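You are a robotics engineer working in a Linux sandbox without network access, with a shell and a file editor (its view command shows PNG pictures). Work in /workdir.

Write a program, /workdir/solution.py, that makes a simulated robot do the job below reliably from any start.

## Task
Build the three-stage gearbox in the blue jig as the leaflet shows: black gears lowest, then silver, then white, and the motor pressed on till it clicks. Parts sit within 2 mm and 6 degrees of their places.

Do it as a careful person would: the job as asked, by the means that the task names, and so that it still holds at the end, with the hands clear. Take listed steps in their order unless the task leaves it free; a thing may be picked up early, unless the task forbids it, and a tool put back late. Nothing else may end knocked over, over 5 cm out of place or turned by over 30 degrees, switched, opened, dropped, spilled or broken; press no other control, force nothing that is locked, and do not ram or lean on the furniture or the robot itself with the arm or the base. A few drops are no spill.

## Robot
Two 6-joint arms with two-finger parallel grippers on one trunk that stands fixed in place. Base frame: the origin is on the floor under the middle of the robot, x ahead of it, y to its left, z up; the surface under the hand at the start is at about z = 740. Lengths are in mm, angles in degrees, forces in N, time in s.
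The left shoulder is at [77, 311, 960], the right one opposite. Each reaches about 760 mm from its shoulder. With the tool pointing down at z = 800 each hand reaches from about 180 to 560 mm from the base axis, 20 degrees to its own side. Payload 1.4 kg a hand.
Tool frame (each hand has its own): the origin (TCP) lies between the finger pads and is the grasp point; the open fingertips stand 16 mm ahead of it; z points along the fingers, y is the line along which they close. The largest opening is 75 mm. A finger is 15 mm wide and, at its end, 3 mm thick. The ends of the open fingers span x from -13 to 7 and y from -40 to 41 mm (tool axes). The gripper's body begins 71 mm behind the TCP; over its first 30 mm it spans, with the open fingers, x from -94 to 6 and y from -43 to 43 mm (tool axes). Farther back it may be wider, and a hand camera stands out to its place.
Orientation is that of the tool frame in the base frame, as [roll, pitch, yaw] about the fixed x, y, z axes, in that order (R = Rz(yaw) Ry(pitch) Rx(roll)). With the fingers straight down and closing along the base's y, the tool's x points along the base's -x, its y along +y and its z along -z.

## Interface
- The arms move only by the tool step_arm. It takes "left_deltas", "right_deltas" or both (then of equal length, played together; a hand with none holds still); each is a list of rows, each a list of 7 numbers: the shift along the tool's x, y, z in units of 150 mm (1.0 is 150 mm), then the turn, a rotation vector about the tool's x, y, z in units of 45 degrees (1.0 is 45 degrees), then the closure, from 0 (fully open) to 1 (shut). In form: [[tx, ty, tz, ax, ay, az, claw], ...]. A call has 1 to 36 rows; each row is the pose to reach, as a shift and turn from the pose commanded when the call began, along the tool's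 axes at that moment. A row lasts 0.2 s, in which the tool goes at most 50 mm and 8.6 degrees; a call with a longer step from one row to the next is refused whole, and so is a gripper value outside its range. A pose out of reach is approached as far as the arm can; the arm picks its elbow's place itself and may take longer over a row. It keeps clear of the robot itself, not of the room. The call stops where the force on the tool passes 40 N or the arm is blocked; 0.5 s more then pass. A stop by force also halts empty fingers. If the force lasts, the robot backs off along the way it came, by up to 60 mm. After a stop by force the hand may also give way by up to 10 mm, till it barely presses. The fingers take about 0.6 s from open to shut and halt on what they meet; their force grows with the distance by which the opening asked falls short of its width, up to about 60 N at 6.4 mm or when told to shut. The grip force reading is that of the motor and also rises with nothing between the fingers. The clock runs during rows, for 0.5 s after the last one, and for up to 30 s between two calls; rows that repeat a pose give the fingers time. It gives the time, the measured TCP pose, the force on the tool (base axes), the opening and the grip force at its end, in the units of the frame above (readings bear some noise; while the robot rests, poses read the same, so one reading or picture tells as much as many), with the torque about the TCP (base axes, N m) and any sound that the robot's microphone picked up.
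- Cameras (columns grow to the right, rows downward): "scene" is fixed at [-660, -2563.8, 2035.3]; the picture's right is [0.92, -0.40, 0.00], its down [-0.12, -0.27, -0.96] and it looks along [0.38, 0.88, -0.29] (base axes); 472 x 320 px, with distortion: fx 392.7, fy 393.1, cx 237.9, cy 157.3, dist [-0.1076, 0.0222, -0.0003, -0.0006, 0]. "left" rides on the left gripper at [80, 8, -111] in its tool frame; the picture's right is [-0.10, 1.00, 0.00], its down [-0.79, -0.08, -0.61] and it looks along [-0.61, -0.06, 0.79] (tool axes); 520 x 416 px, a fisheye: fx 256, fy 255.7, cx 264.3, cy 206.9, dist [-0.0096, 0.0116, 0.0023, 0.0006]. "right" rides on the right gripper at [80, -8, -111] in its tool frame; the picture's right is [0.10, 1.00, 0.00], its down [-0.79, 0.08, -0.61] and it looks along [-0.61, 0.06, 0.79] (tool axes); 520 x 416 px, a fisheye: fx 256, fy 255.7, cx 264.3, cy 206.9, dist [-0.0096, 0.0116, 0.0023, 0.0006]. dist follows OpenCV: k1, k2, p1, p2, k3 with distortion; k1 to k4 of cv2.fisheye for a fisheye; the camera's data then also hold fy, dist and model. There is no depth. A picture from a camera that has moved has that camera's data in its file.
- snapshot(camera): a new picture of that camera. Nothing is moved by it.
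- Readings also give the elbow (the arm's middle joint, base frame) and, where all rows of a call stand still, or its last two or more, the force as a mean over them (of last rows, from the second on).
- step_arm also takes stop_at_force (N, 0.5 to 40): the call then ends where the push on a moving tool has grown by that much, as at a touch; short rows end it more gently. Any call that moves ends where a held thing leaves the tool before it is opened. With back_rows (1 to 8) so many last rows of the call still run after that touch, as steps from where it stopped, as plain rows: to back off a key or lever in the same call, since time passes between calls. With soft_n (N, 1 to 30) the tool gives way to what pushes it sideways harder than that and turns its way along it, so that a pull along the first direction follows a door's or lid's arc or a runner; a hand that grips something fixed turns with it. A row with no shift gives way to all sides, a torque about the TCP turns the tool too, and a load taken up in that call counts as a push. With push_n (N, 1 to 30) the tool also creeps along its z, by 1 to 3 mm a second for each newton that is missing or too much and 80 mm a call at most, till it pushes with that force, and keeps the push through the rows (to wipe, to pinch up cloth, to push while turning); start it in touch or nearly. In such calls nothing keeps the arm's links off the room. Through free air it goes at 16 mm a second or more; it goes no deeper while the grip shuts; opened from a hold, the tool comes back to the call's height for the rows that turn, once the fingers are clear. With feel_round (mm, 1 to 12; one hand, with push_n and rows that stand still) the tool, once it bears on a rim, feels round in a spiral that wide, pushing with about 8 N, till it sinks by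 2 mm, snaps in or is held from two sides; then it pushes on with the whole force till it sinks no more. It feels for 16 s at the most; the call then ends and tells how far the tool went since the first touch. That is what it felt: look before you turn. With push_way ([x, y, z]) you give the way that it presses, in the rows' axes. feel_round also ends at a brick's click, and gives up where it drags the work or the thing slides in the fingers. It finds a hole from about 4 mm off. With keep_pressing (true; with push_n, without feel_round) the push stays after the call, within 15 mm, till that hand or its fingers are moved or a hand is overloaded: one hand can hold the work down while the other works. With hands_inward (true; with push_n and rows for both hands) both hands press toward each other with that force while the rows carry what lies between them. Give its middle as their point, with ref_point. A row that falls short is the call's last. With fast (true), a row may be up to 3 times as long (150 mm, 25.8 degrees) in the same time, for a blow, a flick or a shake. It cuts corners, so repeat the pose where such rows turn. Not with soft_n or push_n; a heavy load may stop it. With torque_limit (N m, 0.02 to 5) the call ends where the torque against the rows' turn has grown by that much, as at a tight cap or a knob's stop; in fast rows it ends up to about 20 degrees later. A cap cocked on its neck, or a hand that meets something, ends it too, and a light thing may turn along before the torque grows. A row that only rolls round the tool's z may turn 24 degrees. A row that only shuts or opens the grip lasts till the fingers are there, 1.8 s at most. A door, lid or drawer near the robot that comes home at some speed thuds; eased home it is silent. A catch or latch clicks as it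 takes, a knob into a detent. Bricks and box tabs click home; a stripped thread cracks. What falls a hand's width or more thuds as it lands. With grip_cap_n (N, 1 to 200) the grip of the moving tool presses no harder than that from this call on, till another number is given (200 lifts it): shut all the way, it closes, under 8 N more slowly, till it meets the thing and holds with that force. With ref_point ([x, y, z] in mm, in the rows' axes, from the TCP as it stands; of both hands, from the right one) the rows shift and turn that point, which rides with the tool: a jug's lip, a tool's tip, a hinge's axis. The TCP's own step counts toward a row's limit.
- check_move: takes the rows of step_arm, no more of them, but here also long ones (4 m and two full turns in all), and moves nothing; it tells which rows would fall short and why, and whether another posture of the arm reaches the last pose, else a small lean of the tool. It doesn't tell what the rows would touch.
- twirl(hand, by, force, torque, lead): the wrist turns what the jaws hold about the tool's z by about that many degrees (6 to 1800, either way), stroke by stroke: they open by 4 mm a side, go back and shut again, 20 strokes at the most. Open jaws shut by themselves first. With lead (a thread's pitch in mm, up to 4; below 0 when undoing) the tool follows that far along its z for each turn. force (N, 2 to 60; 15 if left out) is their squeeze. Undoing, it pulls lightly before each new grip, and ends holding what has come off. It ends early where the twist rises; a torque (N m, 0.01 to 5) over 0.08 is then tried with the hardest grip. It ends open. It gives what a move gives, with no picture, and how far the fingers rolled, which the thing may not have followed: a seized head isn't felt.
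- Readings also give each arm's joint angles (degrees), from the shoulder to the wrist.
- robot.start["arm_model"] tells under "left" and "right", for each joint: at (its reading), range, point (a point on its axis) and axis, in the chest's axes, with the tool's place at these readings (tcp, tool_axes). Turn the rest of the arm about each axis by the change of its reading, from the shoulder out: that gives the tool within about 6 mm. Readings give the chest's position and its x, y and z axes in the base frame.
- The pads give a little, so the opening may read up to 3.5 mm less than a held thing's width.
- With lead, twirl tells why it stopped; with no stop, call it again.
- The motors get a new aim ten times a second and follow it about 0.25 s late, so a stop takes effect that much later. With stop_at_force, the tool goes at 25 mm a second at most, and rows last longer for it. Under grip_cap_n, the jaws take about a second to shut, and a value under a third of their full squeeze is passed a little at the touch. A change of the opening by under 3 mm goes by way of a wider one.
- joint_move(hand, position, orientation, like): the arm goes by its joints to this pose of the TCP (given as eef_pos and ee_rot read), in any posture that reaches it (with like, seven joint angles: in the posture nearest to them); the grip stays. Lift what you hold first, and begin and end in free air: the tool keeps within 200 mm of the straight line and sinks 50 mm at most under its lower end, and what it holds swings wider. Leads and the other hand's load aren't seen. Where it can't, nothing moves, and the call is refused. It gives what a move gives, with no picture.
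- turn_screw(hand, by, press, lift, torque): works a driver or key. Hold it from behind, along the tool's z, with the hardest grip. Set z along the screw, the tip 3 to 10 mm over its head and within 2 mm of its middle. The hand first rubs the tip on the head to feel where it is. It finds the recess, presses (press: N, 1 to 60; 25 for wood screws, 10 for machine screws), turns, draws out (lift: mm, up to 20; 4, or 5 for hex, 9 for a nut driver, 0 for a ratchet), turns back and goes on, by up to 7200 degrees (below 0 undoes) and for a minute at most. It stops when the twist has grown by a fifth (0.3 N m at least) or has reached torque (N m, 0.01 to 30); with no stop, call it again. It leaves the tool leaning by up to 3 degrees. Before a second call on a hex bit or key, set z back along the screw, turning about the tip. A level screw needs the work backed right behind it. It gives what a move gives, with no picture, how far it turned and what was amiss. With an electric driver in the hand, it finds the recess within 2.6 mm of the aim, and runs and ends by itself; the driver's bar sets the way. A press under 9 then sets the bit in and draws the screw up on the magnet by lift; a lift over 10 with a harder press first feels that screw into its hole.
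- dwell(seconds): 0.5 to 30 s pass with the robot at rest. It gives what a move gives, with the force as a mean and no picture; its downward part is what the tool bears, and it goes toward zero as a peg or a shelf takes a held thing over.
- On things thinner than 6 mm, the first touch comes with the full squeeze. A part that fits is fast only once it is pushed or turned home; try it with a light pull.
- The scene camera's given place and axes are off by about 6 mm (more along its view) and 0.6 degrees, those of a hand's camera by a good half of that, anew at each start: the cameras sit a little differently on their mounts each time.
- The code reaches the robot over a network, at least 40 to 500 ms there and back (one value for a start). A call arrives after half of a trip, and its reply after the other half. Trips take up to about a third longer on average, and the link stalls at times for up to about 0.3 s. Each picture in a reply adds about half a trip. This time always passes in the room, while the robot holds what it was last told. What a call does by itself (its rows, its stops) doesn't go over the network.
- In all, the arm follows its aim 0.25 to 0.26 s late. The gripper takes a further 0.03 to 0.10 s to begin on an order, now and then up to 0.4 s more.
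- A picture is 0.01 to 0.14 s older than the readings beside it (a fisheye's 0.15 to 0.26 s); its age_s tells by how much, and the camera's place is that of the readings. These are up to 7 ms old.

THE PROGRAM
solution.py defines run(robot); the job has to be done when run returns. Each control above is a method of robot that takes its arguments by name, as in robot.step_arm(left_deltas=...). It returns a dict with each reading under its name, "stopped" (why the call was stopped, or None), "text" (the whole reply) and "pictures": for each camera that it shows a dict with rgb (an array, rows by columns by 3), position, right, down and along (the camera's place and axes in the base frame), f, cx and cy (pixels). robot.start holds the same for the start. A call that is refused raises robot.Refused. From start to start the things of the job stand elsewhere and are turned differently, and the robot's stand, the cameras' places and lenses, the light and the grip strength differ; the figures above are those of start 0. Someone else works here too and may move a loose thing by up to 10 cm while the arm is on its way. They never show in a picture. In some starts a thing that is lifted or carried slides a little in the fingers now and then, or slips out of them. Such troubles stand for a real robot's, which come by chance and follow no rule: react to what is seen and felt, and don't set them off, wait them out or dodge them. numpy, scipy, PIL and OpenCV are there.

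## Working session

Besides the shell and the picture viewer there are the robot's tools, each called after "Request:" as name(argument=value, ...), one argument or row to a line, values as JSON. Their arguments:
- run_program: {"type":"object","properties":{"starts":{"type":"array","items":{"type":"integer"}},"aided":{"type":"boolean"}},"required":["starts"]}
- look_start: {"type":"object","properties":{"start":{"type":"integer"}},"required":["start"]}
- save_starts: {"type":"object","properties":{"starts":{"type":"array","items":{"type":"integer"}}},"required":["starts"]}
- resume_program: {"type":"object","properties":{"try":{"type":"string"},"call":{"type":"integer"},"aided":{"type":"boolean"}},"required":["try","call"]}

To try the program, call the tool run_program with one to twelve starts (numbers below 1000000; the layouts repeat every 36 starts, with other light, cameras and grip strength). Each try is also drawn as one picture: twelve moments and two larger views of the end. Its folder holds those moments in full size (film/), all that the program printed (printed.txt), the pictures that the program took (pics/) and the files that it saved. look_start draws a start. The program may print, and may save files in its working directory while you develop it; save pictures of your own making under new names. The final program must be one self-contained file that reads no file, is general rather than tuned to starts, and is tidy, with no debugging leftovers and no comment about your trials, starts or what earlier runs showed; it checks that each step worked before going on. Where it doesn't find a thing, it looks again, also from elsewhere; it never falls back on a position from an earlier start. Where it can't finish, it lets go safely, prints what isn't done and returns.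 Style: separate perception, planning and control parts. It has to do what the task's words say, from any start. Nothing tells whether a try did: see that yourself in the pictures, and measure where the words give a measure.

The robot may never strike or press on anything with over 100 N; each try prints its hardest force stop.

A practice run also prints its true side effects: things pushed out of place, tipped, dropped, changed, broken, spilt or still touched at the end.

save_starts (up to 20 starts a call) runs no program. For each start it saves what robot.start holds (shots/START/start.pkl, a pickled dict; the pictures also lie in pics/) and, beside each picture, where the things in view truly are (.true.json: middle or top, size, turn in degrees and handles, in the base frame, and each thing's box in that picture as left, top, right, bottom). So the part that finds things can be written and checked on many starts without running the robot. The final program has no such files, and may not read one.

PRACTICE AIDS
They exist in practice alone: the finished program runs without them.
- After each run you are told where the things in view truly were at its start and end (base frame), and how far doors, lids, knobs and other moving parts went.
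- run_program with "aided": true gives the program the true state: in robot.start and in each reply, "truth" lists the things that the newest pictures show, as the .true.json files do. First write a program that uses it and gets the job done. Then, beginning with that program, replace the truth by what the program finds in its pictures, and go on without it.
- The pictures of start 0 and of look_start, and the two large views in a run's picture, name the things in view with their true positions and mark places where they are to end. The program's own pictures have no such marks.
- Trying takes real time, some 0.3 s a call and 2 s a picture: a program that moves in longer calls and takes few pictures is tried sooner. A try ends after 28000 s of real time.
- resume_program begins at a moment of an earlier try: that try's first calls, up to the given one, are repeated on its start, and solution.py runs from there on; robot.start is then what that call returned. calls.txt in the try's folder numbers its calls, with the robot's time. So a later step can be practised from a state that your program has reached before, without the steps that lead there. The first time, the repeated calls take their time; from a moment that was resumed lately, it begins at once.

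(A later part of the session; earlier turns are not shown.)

Request:
run_program(
  starts=[24,25,26,27,28,29,30,31,32,33,34,35],
)

```text
start 24: the program ran to its end; ended at 1141 s after 650 calls; force stops 0; side effects: none; picture: runs/035_start24/film.png
truly, at the start (base frame, mm): gear cover middle [237.0, 307.0, 759.0], turned 163.0 degrees; ball bearing middle [360.0, -489.0, 744.0], turned -123.0 degrees; output spindle middle [454.0, -70.0, 770.0], turned -71.0 degrees; black planet gear middle [526.0, 97.0, 745.0], turned 72.0 degrees; black planet gear middle [261.0, -502.0, 745.0], turned -151.0 degrees; black ring gear middle [266.0, 13.0, 752.0], turned -60.0 degrees; planet carrier middle [462.0, 15.0, 752.0], turned -88.0 degrees; silver planet gear middle [192.0, 13.0, 745.0], turned 161.0 degrees; silver planet gear middle [237.0, -119.0, 745.0], turned -65.0 degrees; silver planet gear middle [483.0, 76.0, 745.0], turned -85.0 degrees; silver ring gear middle [251.0, -377.0, 750.0], turned -123.0 degrees; planet carrier middle [459.0, 347.0, 758.0], turned -78.0 degrees; white planet gear middle [463.0, -338.0, 749.0], turned 72.0 degrees; white planet gear middle [352.0, -395.0, 745.0], turned 81.0 degrees; white planet gear middle [243.0, -63.0, 745.0], turned -173.0 degrees; white ring gear middle [236.0, -264.0, 750.0], turned -95.0 degrees
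truly, at the end (base frame, mm): gear cover middle [375.0, 0.0, 781.0], turned 89.0 degrees; black ring gear middle [375.0, -1.0, 808.0], turned -91.0 degrees; silver ring gear middle [375.0, -1.0, 824.0], turned -91.0 degrees; white ring gear middle [374.0, -1.0, 839.0], turned -91.0 degrees; geared motor middle [374.0, -1.0, 874.0], turned -91.0 degrees
The carrier for the white stage has not gone home.
The gearbox is built.
calls 650 pics 121 real 1449 cpu 63

start 25: the program ran to its end; ended at 2106 s after 1147 calls; force stops 4, the hardest at 40 N; side effects: none; picture: runs/035_start25/film.png
truly, at the start (base frame, mm): gear cover middle [384.0, -30.0, 759.0], turned -49.0 degrees; ball bearing middle [763.0, -249.0, 744.0], turned -170.0 degrees; output spindle middle [469.0, 383.0, 770.0], turned 171.0 degrees; black planet gear middle [658.0, -128.0, 745.0], turned -133.0 degrees; black planet gear middle [384.0, -542.0, 745.0], turned -66.0 degrees; black planet gear middle [457.0, -537.0, 745.0], turned 161.0 degrees; black ring gear middle [378.0, 83.0, 752.0], turned 10.0 degrees; planet carrier middle [645.0, 206.0, 752.0], turned 119.0 degrees; silver planet gear middle [643.0, 10.0, 745.0], turned 31.0 degrees; silver planet gear middle [569.0, -461.0, 745.0], turned 160.0 degrees; silver ring gear middle [363.0, -386.0, 750.0], turned -103.0 degrees; planet carrier middle [353.0, 164.0, 752.0], turned 121.0 degrees; white planet gear middle [394.0, -121.0, 745.0], turned -165.0 degrees; white planet gear middle [529.0, -464.0, 745.0], turned -161.0 degrees; white planet gear middle [659.0, -91.0, 745.0], turned 161.0 degrees; white ring gear middle [401.0, -257.0, 750.0], turned -103.0 degrees
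truly, at the end (base frame, mm): gear cover middle [524.0, -50.0, 781.0], turned -90.0 degrees; black ring gear middle [524.0, -50.0, 808.0], turned 90.0 degrees; planet carrier middle [645.0, 206.0, 752.0], turned 119.0 degrees; silver planet gear middle [542.0, -51.0, 824.0], turned 12.0 degrees; silver planet gear middle [519.0, -35.0, 824.0], turned -150.0 degrees; silver planet gear middle [418.0, -5.0, 745.0], turned 38.0 degrees; silver ring gear middle [363.0, -386.0, 750.0], turned -103.0 degrees; planet carrier middle [526.0, -50.0, 817.0], turned 147.0 degrees; white planet gear middle [394.0, -121.0, 745.0], turned -165.0 degrees; white planet gear middle [529.0, -464.0, 745.0], turned -161.0 degrees; white ring gear middle [401.0, -257.0, 750.0], turned -103.0 degrees; geared motor middle [365.0, 321.0, 778.0], turned 80.0 degrees
The bearing is tried again: the fingers did not close on it.
The bearing is tried again: the fingers did not close on it.
The bearing is tried again: the fingers did not close on it.
The bearing is tried again: the fingers did not close on it.
The bearing is tried again: stopped in row 19 (right hand): the force on the tool passed its limit at 40 N (the readings are from after the stop); the commanded pose is now the measured one.
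The bearing is tried again: the fingers did not close on it.
The bearing is tried again: stopped in row 15 (right hand): the force on the tool passed its limit at 40 N (the readings are from after the stop); the commanded pose is now the measured one.
A view is left out: stopped in row 21 (right hand): the force on the tool passed its limit at 40 N (the readings are from after the stop); the commanded pose is now the measured one.
The spindle is tried again: it does not go in.
The spindle is tried again: it does not go in.
[commands[-1] - lead], direction)
    ~~~~~~~~~^^^^^^^^^^^^^^^^^^^^^^^^^^^^^^^^^^^^^^^^^^^^^^^^^^^^^^^^^^^^^^^^^^^^
  File "solution.py", line 2537, in <lambda>
    f = getattr(cls, name); setattr(cls, name, lambda *a, **k: g(f, *a, **k))
                                                               ~^^^^^^^^^^^^
  File "solution.py", line 2594, in _
    try: f(a, *r, **k)
         ~^^^^^^^^^^^^
  File "solution.py", line 1824, in send
    reply = self.call('step_arm', **{self.name + '_deltas': deltas})
  File "solution.py", line 2537, in <lambda>
    f = getattr(cls, name); setattr(cls, name, lambda *a, **k: g(f, *a, **k))
                                                               ~^^^^^^^^^^^^
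  File "solution.py", line 2550, in _
    if r.get('clock', 0) > CAP: raise TimeoutError('clock cap')
                                ^^^^^^^^^^^^^^^^^^^^^^^^^^^^^^^
TimeoutError: clock cap

calls 1147 pics 166 real 2377 cpu 99

start 26: the program ran to its end; ended at 1296 s after 724 calls; force stops 0; side effects: none; picture: runs/035_start26/film.png
truly, at the start (base frame, mm): gear cover middle [625.0, 118.0, 759.0], turned 98.0 degrees; ball bearing middle [504.0, -568.0, 744.0], turned -106.0 degrees; output spindle middle [375.0, -99.0, 770.0], turned 75.0 degrees; black planet gear middle [664.0, -473.0, 745.0], turned 115.0 degrees; black planet gear middle [401.0, -571.0, 745.0], turned -66.0 degrees; black planet gear middle [453.0, -511.0, 745.0], turned -139.0 degrees; black ring gear middle [346.0, -318.0, 752.0], turned -82.0 degrees; planet carrier middle [318.0, 92.0, 752.0], turned -70.0 degrees; silver planet gear middle [360.0, -179.0, 745.0], turned 152.0 degrees; silver planet gear middle [550.0, -599.0, 745.0], turned -175.0 degrees; silver planet gear middle [428.0, -231.0, 745.0], turned 77.0 degrees; silver ring gear middle [374.0, -495.0, 750.0], turned 112.0 degrees; planet carrier middle [434.0, 283.0, 752.0], turned -33.0 degrees; white planet gear middle [407.0, -303.0, 745.0], turned 62.0 degrees; white planet gear middle [380.0, -244.0, 745.0], turned 131.0 degrees; white planet gear middle [309.0, -389.0, 745.0], turned -76.0 degrees
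truly, at the end (base frame, mm): gear cover middle [474.0, -150.0, 781.0], turned 90.0 degrees; black ring gear middle [474.0, -150.0, 808.0], turned -89.0 degrees; silver ring gear middle [474.0, -150.0, 824.0], turned -89.0 degrees; white ring gear middle [474.0, -151.0, 839.0], turned 90.0 degrees; geared motor middle [474.0, -151.0, 874.0], turned -89.0 degrees
The silver ring is tried again: stopped in row 8 (right hand): the held thing left the tool; the commanded pose is now the measured one.
The gearbox is built.
calls 724 pics 136 real 1627 cpu 69

start 27: the program ran to its end; ended at 2101 s after 1030 calls; force stops 0; side effects: none; picture: runs/035_start27/film.png
truly, at the start (base frame, mm): gear cover middle [217.0, 325.0, 759.0], turned 64.0 degrees; ball bearing middle [229.0, -360.0, 744.0], turned -173.0 degrees; output spindle middle [487.0, 89.0, 770.0], turned 179.0 degrees; black planet gear middle [522.0, -156.0, 745.0], turned 148.0 degrees; black planet gear middle [470.0, -48.0, 749.0], turned -89.0 degrees; black planet gear middle [290.0, 71.0, 745.0], turned -66.0 degrees; black ring gear middle [215.0, -59.0, 752.0], turned 57.0 degrees; planet carrier middle [338.0, 288.0, 758.0], turned 6.0 degrees; silver planet gear middle [434.0, -119.0, 749.0], turned -92.0 degrees; silver planet gear middle [189.0, -388.0, 745.0], turned -179.0 degrees; silver planet gear middle [192.0, 41.0, 745.0], turned -113.0 degrees; silver ring gear middle [470.0, -387.0, 750.0], turned 119.0 degrees; planet carrier middle [422.0, 215.0, 758.0], turned -86.0 degrees; white planet gear middle [300.0, -361.0, 745.0], turned 106.0 degrees; white planet gear middle [266.0, -311.0, 745.0], turned -41.0 degrees; white planet gear middle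 [501.0, -9.0, 745.0], turned -19.0 degrees
truly, at the end (base frame, mm): gear cover middle [375.0, 50.0, 781.0], turned -90.0 degrees; black ring gear middle [374.0, 49.0, 808.0], turned -90.0 degrees; planet carrier middle [375.0, 49.0, 817.0], turned -92.0 degrees; silver planet gear middle [391.0, 49.0, 824.0], turned -92.0 degrees; silver planet gear middle [367.0, 63.0, 824.0], turned 36.0 degrees; silver ring gear middle [374.0, 49.0, 824.0], turned -90.0 degrees; planet carrier middle [375.0, 50.0, 832.0], turned -88.0 degrees; white planet gear middle [367.0, 63.0, 839.0], turned -170.0 degrees; white planet gear middle [367.0, 36.0, 839.0], turned 53.0 degrees; white planet gear middle [390.0, 50.0, 839.0], turned 2.0 degrees; white ring gear middle [248.0, -195.0, 750.0], turned -106.0 degrees; geared motor middle [521.0, 340.0, 764.0], turned 88.0 degrees
The black planet 3 is tried again: the fingers do not get down to the floor.
The black planet 3 is tried again: the fingers do not get down to the floor.
The black planet 3 is tried again: the fingers do not get down to the floor.
The black planet 3 is tried again: the fingers do not get down to the floor.
The black planet 3 is tried again: the fingers do not get down to the floor.
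The carrier for the white stage has not gone home.
[commands[-1] - lead], direction)
    ~~~~~~~~~^^^^^^^^^^^^^^^^^^^^^^^^^^^^^^^^^^^^^^^^^^^^^^^^^^^^^^^^^^^^^^^^^^^^
  File "solution.py", line 2537, in <lambda>
    f = getattr(cls, name); setattr(cls, name, lambda *a, **k: g(f, *a, **k))
                                                               ~^^^^^^^^^^^^
  File "solution.py", line 2594, in _
    try: f(a, *r, **k)
         ~^^^^^^^^^^^^
  File "solution.py", line 1824, in send
    reply = self.call('step_arm', **{self.name + '_deltas': deltas})
  File "solution.py", line 2537, in <lambda>
    f = getattr(cls, name); setattr(cls, name, lambda *a, **k: g(f, *a, **k))
                                                               ~^^^^^^^^^^^^
  File "solution.py", line 2550, in _
    if r.get('clock', 0) > CAP: raise TimeoutError('clock cap')
                                ^^^^^^^^^^^^^^^^^^^^^^^^^^^^^^^
TimeoutError: clock cap

calls 1030 pics 222 real 2477 cpu 136

start 28: the program ran to its end; ended at 1332 s after 667 calls; force stops 0; side effects: none; picture: runs/035_start28/film.png
truly, at the start (base frame, mm): gear cover middle [275.0, 214.0, 759.0], turned 25.0 degrees; ball bearing middle [255.0, -386.0, 744.0], turned 7.0 degrees; output spindle middle [268.0, -201.0, 770.0], turned 71.0 degrees; black planet gear middle [371.0, -338.0, 745.0], turned -106.0 degrees; black planet gear middle [293.0, -346.0, 745.0], turned -14.0 degrees; black planet gear middle [538.0, -415.0, 749.0], turned -54.0 degrees; black ring gear middle [273.0, 26.0, 752.0], turned -78.0 degrees; planet carrier middle [435.0, 143.0, 758.0], turned 149.0 degrees; silver planet gear middle [323.0, -277.0, 745.0], turned -126.0 degrees; silver ring gear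 middle [330.0, -503.0, 750.0], turned -130.0 degrees; planet carrier middle [439.0, 31.0, 758.0], turned 119.0 degrees; white planet gear middle [606.0, -504.0, 745.0], turned 115.0 degrees; white planet gear middle [544.0, -493.0, 745.0], turned 171.0 degrees; white planet gear middle [260.0, -287.0, 745.0], turned -88.0 degrees; white ring gear middle [554.0, -137.0, 750.0], turned -69.0 degrees; geared motor middle [404.0, 259.0, 784.0], turned 39.0 degrees
truly, at the end (base frame, mm): gear cover middle [425.0, -100.0, 781.0], turned -90.0 degrees; black ring gear middle [425.0, -100.0, 808.0], turned -90.0 degrees; silver ring gear middle [424.0, -99.0, 824.0], turned -90.0 degrees; white planet gear middle [417.0, -84.0, 839.0], turned 159.0 degrees; white ring gear middle [425.0, -99.0, 839.0], turned -90.0 degrees; geared motor middle [425.0, -99.0, 874.0], turned -89.0 degrees
The gearbox is built.
calls 667 pics 120 real 1658 cpu 63

start 29: the program ran to its end; ended at 1336 s after 800 calls; force stops 0; side effects: none; picture: runs/035_start29/film.png
truly, at the start (base frame, mm): gear cover middle [412.0, 34.0, 759.0], turned -67.0 degrees; ball bearing middle [384.0, -508.0, 744.0], turned -97.0 degrees; output spindle middle [633.0, 152.0, 770.0], turned 151.0 degrees; black planet gear middle [581.0, 8.0, 745.0], turned 76.0 degrees; black planet gear middle [485.0, 38.0, 745.0], turned 1.0 degrees; black planet gear middle [355.0, -54.0, 745.0], turned -132.0 degrees; black ring gear middle [385.0, -230.0, 752.0], turned 82.0 degrees; planet carrier middle [354.0, 204.0, 752.0], turned 63.0 degrees; silver planet gear middle [518.0, -548.0, 745.0], turned 113.0 degrees; silver planet gear middle [614.0, -97.0, 745.0], turned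 -9.0 degrees; silver planet gear middle [362.0, -156.0, 745.0], turned 109.0 degrees; silver ring gear middle [390.0, -416.0, 750.0], turned -84.0 degrees; planet carrier middle [480.0, 180.0, 758.0], turned 105.0 degrees; white planet gear middle [583.0, -404.0, 745.0], turned 25.0 degrees; white planet gear middle [611.0, -290.0, 749.0], turned -5.0 degrees; white planet gear middle [659.0, 42.0, 745.0], turned 165.0 degrees
truly, at the end (base frame, mm): gear cover middle [524.0, -50.0, 781.0], turned -90.0 degrees; black ring gear middle [524.0, -51.0, 808.0], turned 90.0 degrees; planet carrier middle [524.0, -51.0, 832.0], turned 28.0 degrees; silver ring gear middle [524.0, -51.0, 824.0], turned -90.0 degrees; white planet gear middle [516.0, -36.0, 839.0], turned 66.0 degrees; white planet gear middle [515.0, -64.0, 839.0], turned 143.0 degrees; white ring gear middle [523.0, -50.0, 839.0], turned 90.0 degrees; geared motor middle [523.0, -50.0, 874.0], turned -90.0 degrees
The gearbox is built.
calls 800 pics 143 real 1664 cpu 67

start 30: the program ran to its end; ended at 1070 s after 646 calls; force stops 0; side effects: none; picture: runs/035_start30/film.png
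truly, at the start (base frame, mm): gear cover middle [420.0, 329.0, 759.0], turned -103.0 degrees; ball bearing middle [700.0, -369.0, 744.0], turned 58.0 degrees; output spindle middle [470.0, 35.0, 776.0], turned 78.0 degrees; black planet gear middle [313.0, -64.0, 745.0], turned -17.0 degrees; black planet gear middle [318.0, -427.0, 745.0], turned -6.0 degrees; black planet gear middle [593.0, -466.0, 745.0], turned 113.0 degrees; black ring gear middle [586.0, -93.0, 752.0], turned 81.0 degrees; planet carrier middle [471.0, 150.0, 758.0], turned -147.0 degrees; silver planet gear middle [364.0, -115.0, 745.0], turned -26.0 degrees; silver planet gear middle [479.0, -318.0, 749.0], turned 39.0 degrees; silver planet gear middle [525.0, -11.0, 745.0], turned -138.0 degrees; silver ring gear middle [412.0, -541.0, 750.0], turned -25.0 degrees; planet carrier middle [593.0, 9.0, 752.0], turned -117.0 degrees; white planet gear middle [387.0, -315.0, 745.0], turned -131.0 degrees; white planet gear middle [399.0, -434.0, 745.0], turned 19.0 degrees; white planet gear middle [408.0, -353.0, 745.0], turned 102.0 degrees
truly, at the end (base frame, mm): gear cover middle [475.0, -100.0, 781.0], turned -90.0 degrees; black ring gear middle [475.0, -101.0, 808.0], turned 90.0 degrees; silver planet gear middle [467.0, -86.0, 824.0], turned -14.0 degrees; silver planet gear middle [467.0, -114.0, 824.0], turned -138.0 degrees; silver ring gear middle [474.0, -101.0, 824.0], turned 90.0 degrees; planet carrier middle [475.0, -100.0, 832.0], turned -91.0 degrees; white planet gear middle [467.0, -114.0, 839.0], turned -104.0 degrees; white planet gear middle [467.0, -86.0, 839.0], turned 65.0 degrees; white planet gear middle [491.0, -101.0, 839.0], turned 131.0 degrees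; white ring gear middle [474.0, -101.0, 839.0], turned 90.0 degrees; geared motor middle [474.0, -101.0, 874.0], turned 90.0 degrees
The gearbox is built.
calls 646 pics 117 real 1368 cpu 57

start 31: the program ran to its end; ended at 1584 s after 841 calls; force stops 0; side effects: none; picture: runs/035_start31/film.png
truly, at the start (base frame, mm): gear cover middle [544.0, 107.0, 763.0], turned 116.0 degrees; ball bearing middle [547.0, -471.0, 744.0], turned -95.0 degrees; output spindle middle [361.0, 139.0, 770.0], turned -106.0 degrees; black planet gear middle [593.0, -270.0, 749.0], turned -15.0 degrees; black planet gear middle [596.0, 7.0, 745.0], turned 148.0 degrees; black planet gear middle [564.0, -336.0, 745.0], turned 81.0 degrees; black ring gear middle [347.0, 39.0, 752.0], turned -38.0 degrees; planet carrier middle [485.0, 214.0, 758.0], turned -55.0 degrees; silver planet gear middle [411.0, -97.0, 745.0], turned -93.0 degrees; silver planet gear middle [638.0, -230.0, 745.0], turned -27.0 degrees; silver planet gear middle [590.0, -200.0, 749.0], turned -115.0 degrees; silver ring gear middle [364.0, -412.0, 750.0], turned -163.0 degrees; planet carrier middle [653.0, 277.0, 752.0], turned -33.0 degrees; white planet gear middle [718.0, -353.0, 745.0], turned -42.0 degrees; white planet gear middle [572.0, -98.0, 749.0], turned -154.0 degrees; white planet gear middle [341.0, -48.0, 745.0], turned 146.0 degrees
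truly, at the end (base frame, mm): gear cover middle [475.0, 0.0, 781.0], turned 90.0 degrees; black ring gear middle [474.0, 0.0, 808.0], turned -90.0 degrees; silver ring gear middle [474.0, 1.0, 824.0], turned -90.0 degrees; planet carrier middle [474.0, 0.0, 832.0], turned -89.0 degrees; white planet gear middle [466.0, 14.0, 839.0], turned 19.0 degrees; white planet gear middle [467.0, -14.0, 839.0], turned 151.0 degrees; white ring gear middle [474.0, 1.0, 839.0], turned 90.0 degrees; geared motor middle [474.0, 1.0, 874.0], turned -90.0 degrees
The bearing is tried again: it is not under the hand.
The black planet 3 is tried again: the fingers do not get down to the floor.
The black planet 3 is tried again: the fingers do not get down beside it.
The gearbox is built.
calls 841 pics 141 real 1955 cpu 76

start 32: the program ran to its end; ended at 1095 s after 664 calls; force stops 0; side effects: none; picture: runs/035_start32/film.png
truly, at the start (base frame, mm): gear cover middle [553.0, 188.0, 765.0], turned -46.0 degrees; ball bearing middle [655.0, -535.0, 744.0], turned 78.0 degrees; output spindle middle [654.0, 88.0, 770.0], turned 117.0 degrees; black planet gear middle [578.0, -522.0, 745.0], turned -161.0 degrees; black planet gear middle [421.0, -173.0, 745.0], turned -71.0 degrees; black planet gear middle [493.0, -456.0, 745.0], turned -155.0 degrees; black ring gear middle [377.0, -91.0, 752.0], turned -3.0 degrees; planet carrier middle [354.0, 30.0, 752.0], turned 11.0 degrees; silver planet gear middle [614.0, -449.0, 745.0], turned -15.0 degrees; silver planet gear middle [383.0, -185.0, 745.0], turned -125.0 degrees; silver planet gear middle [560.0, 26.0, 751.0], turned 33.0 degrees; silver ring gear middle [383.0, -476.0, 750.0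], turned 48.0 degrees; planet carrier middle [377.0, 167.0, 752.0], turned -52.0 degrees; white planet gear middle [663.0, -481.0, 745.0], turned -6.0 degrees; white planet gear middle [519.0, -547.0, 745.0], turned -75.0 degrees; white planet gear middle [391.0, -273.0, 745.0], turned 105.0 degrees
truly, at the end (base frame, mm): gear cover middle [524.0, -100.0, 781.0], turned -90.0 degrees; output spindle middle [524.0, -101.0, 783.0], turned 149.0 degrees; black planet gear middle [541.0, -101.0, 809.0], turned -125.0 degrees; black planet gear middle [516.0, -87.0, 809.0], turned -71.0 degrees; black planet gear middle [516.0, -114.0, 809.0], turned -116.0 degrees; black ring gear middle [524.0, -100.0, 808.0], turned 90.0 degrees; silver planet gear middle [517.0, -86.0, 824.0], turned 28.0 degrees; silver planet gear middle [541.0, -100.0, 824.0], turned -124.0 degrees; silver planet gear middle [518.0, -114.0, 824.0], turned 25.0 degrees; silver ring gear middle [524.0, -100.0, 824.0], turned 90.0 degrees; white planet gear middle [541.0, -101.0, 839.0], turned 32.0 degrees; white planet gear middle [517.0, -115.0, 839.0], turned -30.0 degrees; white planet gear middle [517.0, -87.0, 839.0], turned 132.0 degrees; white ring gear middle [524.0, -100.0, 839.0], turned -90.0 degrees; geared motor middle [524.0, -100.0, 874.0], turned -90.0 degrees
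The gearbox is built.
calls 664 pics 116 real 1436 cpu 55

start 33: the program ran to its end; ended at 1069 s after 654 calls; force stops 0; side effects: none; picture: runs/035_start33/film.png
truly, at the start (base frame, mm): gear cover middle [435.0, -13.0, 765.0], turned 105.0 degrees; ball bearing middle [336.0, -485.0, 744.0], turned -71.0 degrees; output spindle middle [543.0, 158.0, 770.0], turned -80.0 degrees; black planet gear middle [457.0, -592.0, 745.0], turned 5.0 degrees; black planet gear middle [231.0, -352.0, 745.0], turned 58.0 degrees; black planet gear middle [648.0, -508.0, 745.0], turned 86.0 degrees; black ring gear middle [289.0, -268.0, 752.0], turned 21.0 degrees; planet carrier middle [264.0, -73.0, 752.0], turned 50.0 degrees; silver planet gear middle [572.0, -429.0, 745.0], turned 101.0 degrees; silver planet gear middle [583.0, -326.0, 745.0], turned -45.0 degrees; silver planet gear middle [456.0, -248.0, 745.0], turned -123.0 degrees; silver ring gear middle [319.0, -408.0, 750.0], turned 173.0 degrees; planet carrier middle [343.0, 101.0, 758.0], turned 157.0 degrees; white planet gear middle [364.0, -254.0, 745.0], turned 146.0 degrees; white planet gear middle [254.0, -501.0, 745.0], turned -119.0 degrees; white planet gear middle [331.0, -574.0, 745.0], turned -151.0 degrees
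truly, at the end (base frame, mm): gear cover middle [425.0, -150.0, 781.0], turned 90.0 degrees; black ring gear middle [424.0, -150.0, 808.0], turned 90.0 degrees; silver ring gear middle [424.0, -149.0, 824.0], turned -90.0 degrees; planet carrier middle [424.0, -150.0, 832.0], turned 149.0 degrees; white planet gear middle [416.0, -135.0, 839.0], turned -41.0 degrees; white planet gear middle [416.0, -163.0, 839.0], turned -86.0 degrees; white ring gear middle [423.0, -149.0, 839.0], turned -90.0 degrees; geared motor middle [423.0, -149.0, 874.0], turned -89.0 degrees; gear tray middle [480.0, -382.0, 746.0], turned -89.0 degrees
The gearbox is built.
calls 654 pics 126 real 1370 cpu 58

start 34: the program ran to its end; ended at 1464 s after 782 calls; force stops 0; side effects: none; picture: runs/035_start34/film.png
truly, at the start (base frame, mm): gear cover middle [394.0, -27.0, 759.0], turned -79.0 degrees; ball bearing middle [333.0, -225.0, 744.0], turned -3.0 degrees; output spindle middle [658.0, 56.0, 770.0], turned -146.0 degrees; black planet gear middle [562.0, -390.0, 745.0], turned 48.0 degrees; black planet gear middle [595.0, 78.0, 745.0], turned 53.0 degrees; black ring gear middle [426.0, -149.0, 752.0], turned -96.0 degrees; planet carrier middle [366.0, 213.0, 752.0], turned -157.0 degrees; silver planet gear middle [560.0, -236.0, 749.0], turned -164.0 degrees; silver planet gear middle [631.0, -64.0, 745.0], turned 173.0 degrees; silver planet gear middle [529.0, -267.0, 749.0], turned 41.0 degrees; silver ring gear middle [470.0, -476.0, 750.0], turned 84.0 degrees; planet carrier middle [374.0, 144.0, 752.0], turned -92.0 degrees; white planet gear middle [692.0, -234.0, 745.0], turned -133.0 degrees; white planet gear middle [331.0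, -375.0, 745.0], turned 16.0 degrees; white planet gear middle [568.0, -322.0, 749.0], turned 101.0 degrees; white ring gear middle [412.0, -275.0, 750.0], turned -116.0 degrees
truly, at the end (base frame, mm): gear cover middle [525.0, -1.0, 781.0], turned -90.0 degrees; black ring gear middle [525.0, 0.0, 808.0], turned -91.0 degrees; silver ring gear middle [524.0, 0.0, 824.0], turned 89.0 degrees; planet carrier middle [526.0, 0.0, 832.0], turned -91.0 degrees; white planet gear middle [518.0, 14.0, 839.0], turned 69.0 degrees; white ring gear middle [524.0, 0.0, 839.0], turned -91.0 degrees; geared motor middle [524.0, 0.0, 874.0], turned -91.0 degrees
The gearbox is built.
calls 782 pics 127 real 1765 cpu 58

start 35: the program ran to its end; ended at 2102 s after 1266 calls; force stops 0; side effects: gb planet01 is still touched; picture: runs/035_start35/film.png
truly, at the start (base frame, mm): gear cover middle [503.0, 304.0, 759.0], turned 64.0 degrees; ball bearing middle [244.0, -424.0, 744.0], turned -86.0 degrees; output spindle middle [468.0, -140.0, 770.0], turned 164.0 degrees; black planet gear middle [303.0, -361.0, 745.0], turned -124.0 degrees; black planet gear middle [567.0, -433.0, 745.0], turned 125.0 degrees; black planet gear middle [508.0, -192.0, 745.0], turned 29.0 degrees; black ring gear middle [252.0, -283.0, 752.0], turned -100.0 degrees; planet carrier middle [481.0, -59.0, 752.0], turned 49.0 degrees; silver planet gear middle [223.0, -377.0, 745.0], turned 30.0 degrees; silver planet gear middle [619.0, -321.0, 745.0], turned 17.0 degrees; silver planet gear middle [277.0, -471.0, 745.0], turned 120.0 degrees; silver ring gear middle [352.0, -572.0, 750.0], turned 154.0 degrees; planet carrier middle [220.0, -46.0, 752.0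], turned 66.0 degrees; white planet gear middle [337.0, -448.0, 745.0], turned 153.0 degrees; white planet gear middle [418.0, -321.0, 749.0], turned 53.0 degrees; white planet gear middle [403.0, -180.0, 745.0], turned 141.0 degrees
truly, at the end (base frame, mm): gear cover middle [375.0, -100.0, 781.0], turned 90.0 degrees; ball bearing middle [375.0, -99.0, 795.0], turned 15.0 degrees; output spindle middle [375.0, -99.0, 783.0], turned 134.0 degrees; black planet gear middle [390.0, -103.0, 809.0], turned -97.0 degrees; black planet gear middle [381.0, -84.0, 819.0], turned 154.0 degrees; black planet gear middle [372.0, -83.0, 809.0], turned 12.0 degrees; black ring gear middle [423.0, -38.0, 753.0], turned -37.0 degrees; planet carrier middle [484.0, -58.0, 752.0], turned 20.0 degrees; silver planet gear middle [223.0, -377.0, 745.0], turned 30.0 degrees; silver planet gear middle [619.0, -321.0, 745.0], turned 17.0 degrees; silver planet gear middle [277.0, -471.0, 745.0], turned 120.0 degrees; silver ring gear middle [352.0, -572.0, 750.0], turned 154.0 degrees; planet carrier middle [220.0, -46.0, 752.0], turned 66.0 degrees; white planet gear middle [337.0, -448.0, 745.0], turned 153.0 degrees; white planet gear middle [418.0, -321.0, 749.0], turned 53.0 degrees; white planet gear middle [403.0, -180.0, 745.0], turned 141.0 degrees
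The black planet 1 has not gone home.
The black planet 2 is tried again: it does not go in.
The black planet 2 is tried again: it does not go in.
The black planet 2 is tried again: it does not go in.
The black planet 2 is tried again: it does not go in.
The black planet 2 has not gone home.
The black planet 2 is tried again: it does not go in.
The black planet 2 is tried again: it does not go in.
The black planet 2 is tried again: it does not go in.
The black planet 2 is tried again: it does not go in.
[commands[-1] - lead], direction)
    ~~~~~~~~~^^^^^^^^^^^^^^^^^^^^^^^^^^^^^^^^^^^^^^^^^^^^^^^^^^^^^^^^^^^^^^^^^^^^
  File "solution.py", line 2537, in <lambda>
    f = getattr(cls, name); setattr(cls, name, lambda *a, **k: g(f, *a, **k))
                                                               ~^^^^^^^^^^^^
  File "solution.py", line 2594, in _
    try: f(a, *r, **k)
         ~^^^^^^^^^^^^
  File "solution.py", line 1824, in send
    reply = self.call('step_arm', **{self.name + '_deltas': deltas})
  File "solution.py", line 2537, in <lambda>
    f = getattr(cls, name); setattr(cls, name, lambda *a, **k: g(f, *a, **k))
                                                               ~^^^^^^^^^^^^
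  File "solution.py", line 2550, in _
    if r.get('clock', 0) > CAP: raise TimeoutError('clock cap')
                                ^^^^^^^^^^^^^^^^^^^^^^^^^^^^^^^
TimeoutError: clock cap

calls 1266 pics 166 real 3133 cpu 72
```

```bash
cd /workdir; ls; ls runs | tail -15
```

```text
dev
pics
runs
shots
solution.py
src
start0
view
035_start33
035_start34
035_start35
c024_start1
c024_start14
c024_start20
c024_start4
c025_start0
c025_start1
c025_start14
c025_start18
c025_start20
c025_start3
c025_start4
c025_start7
```

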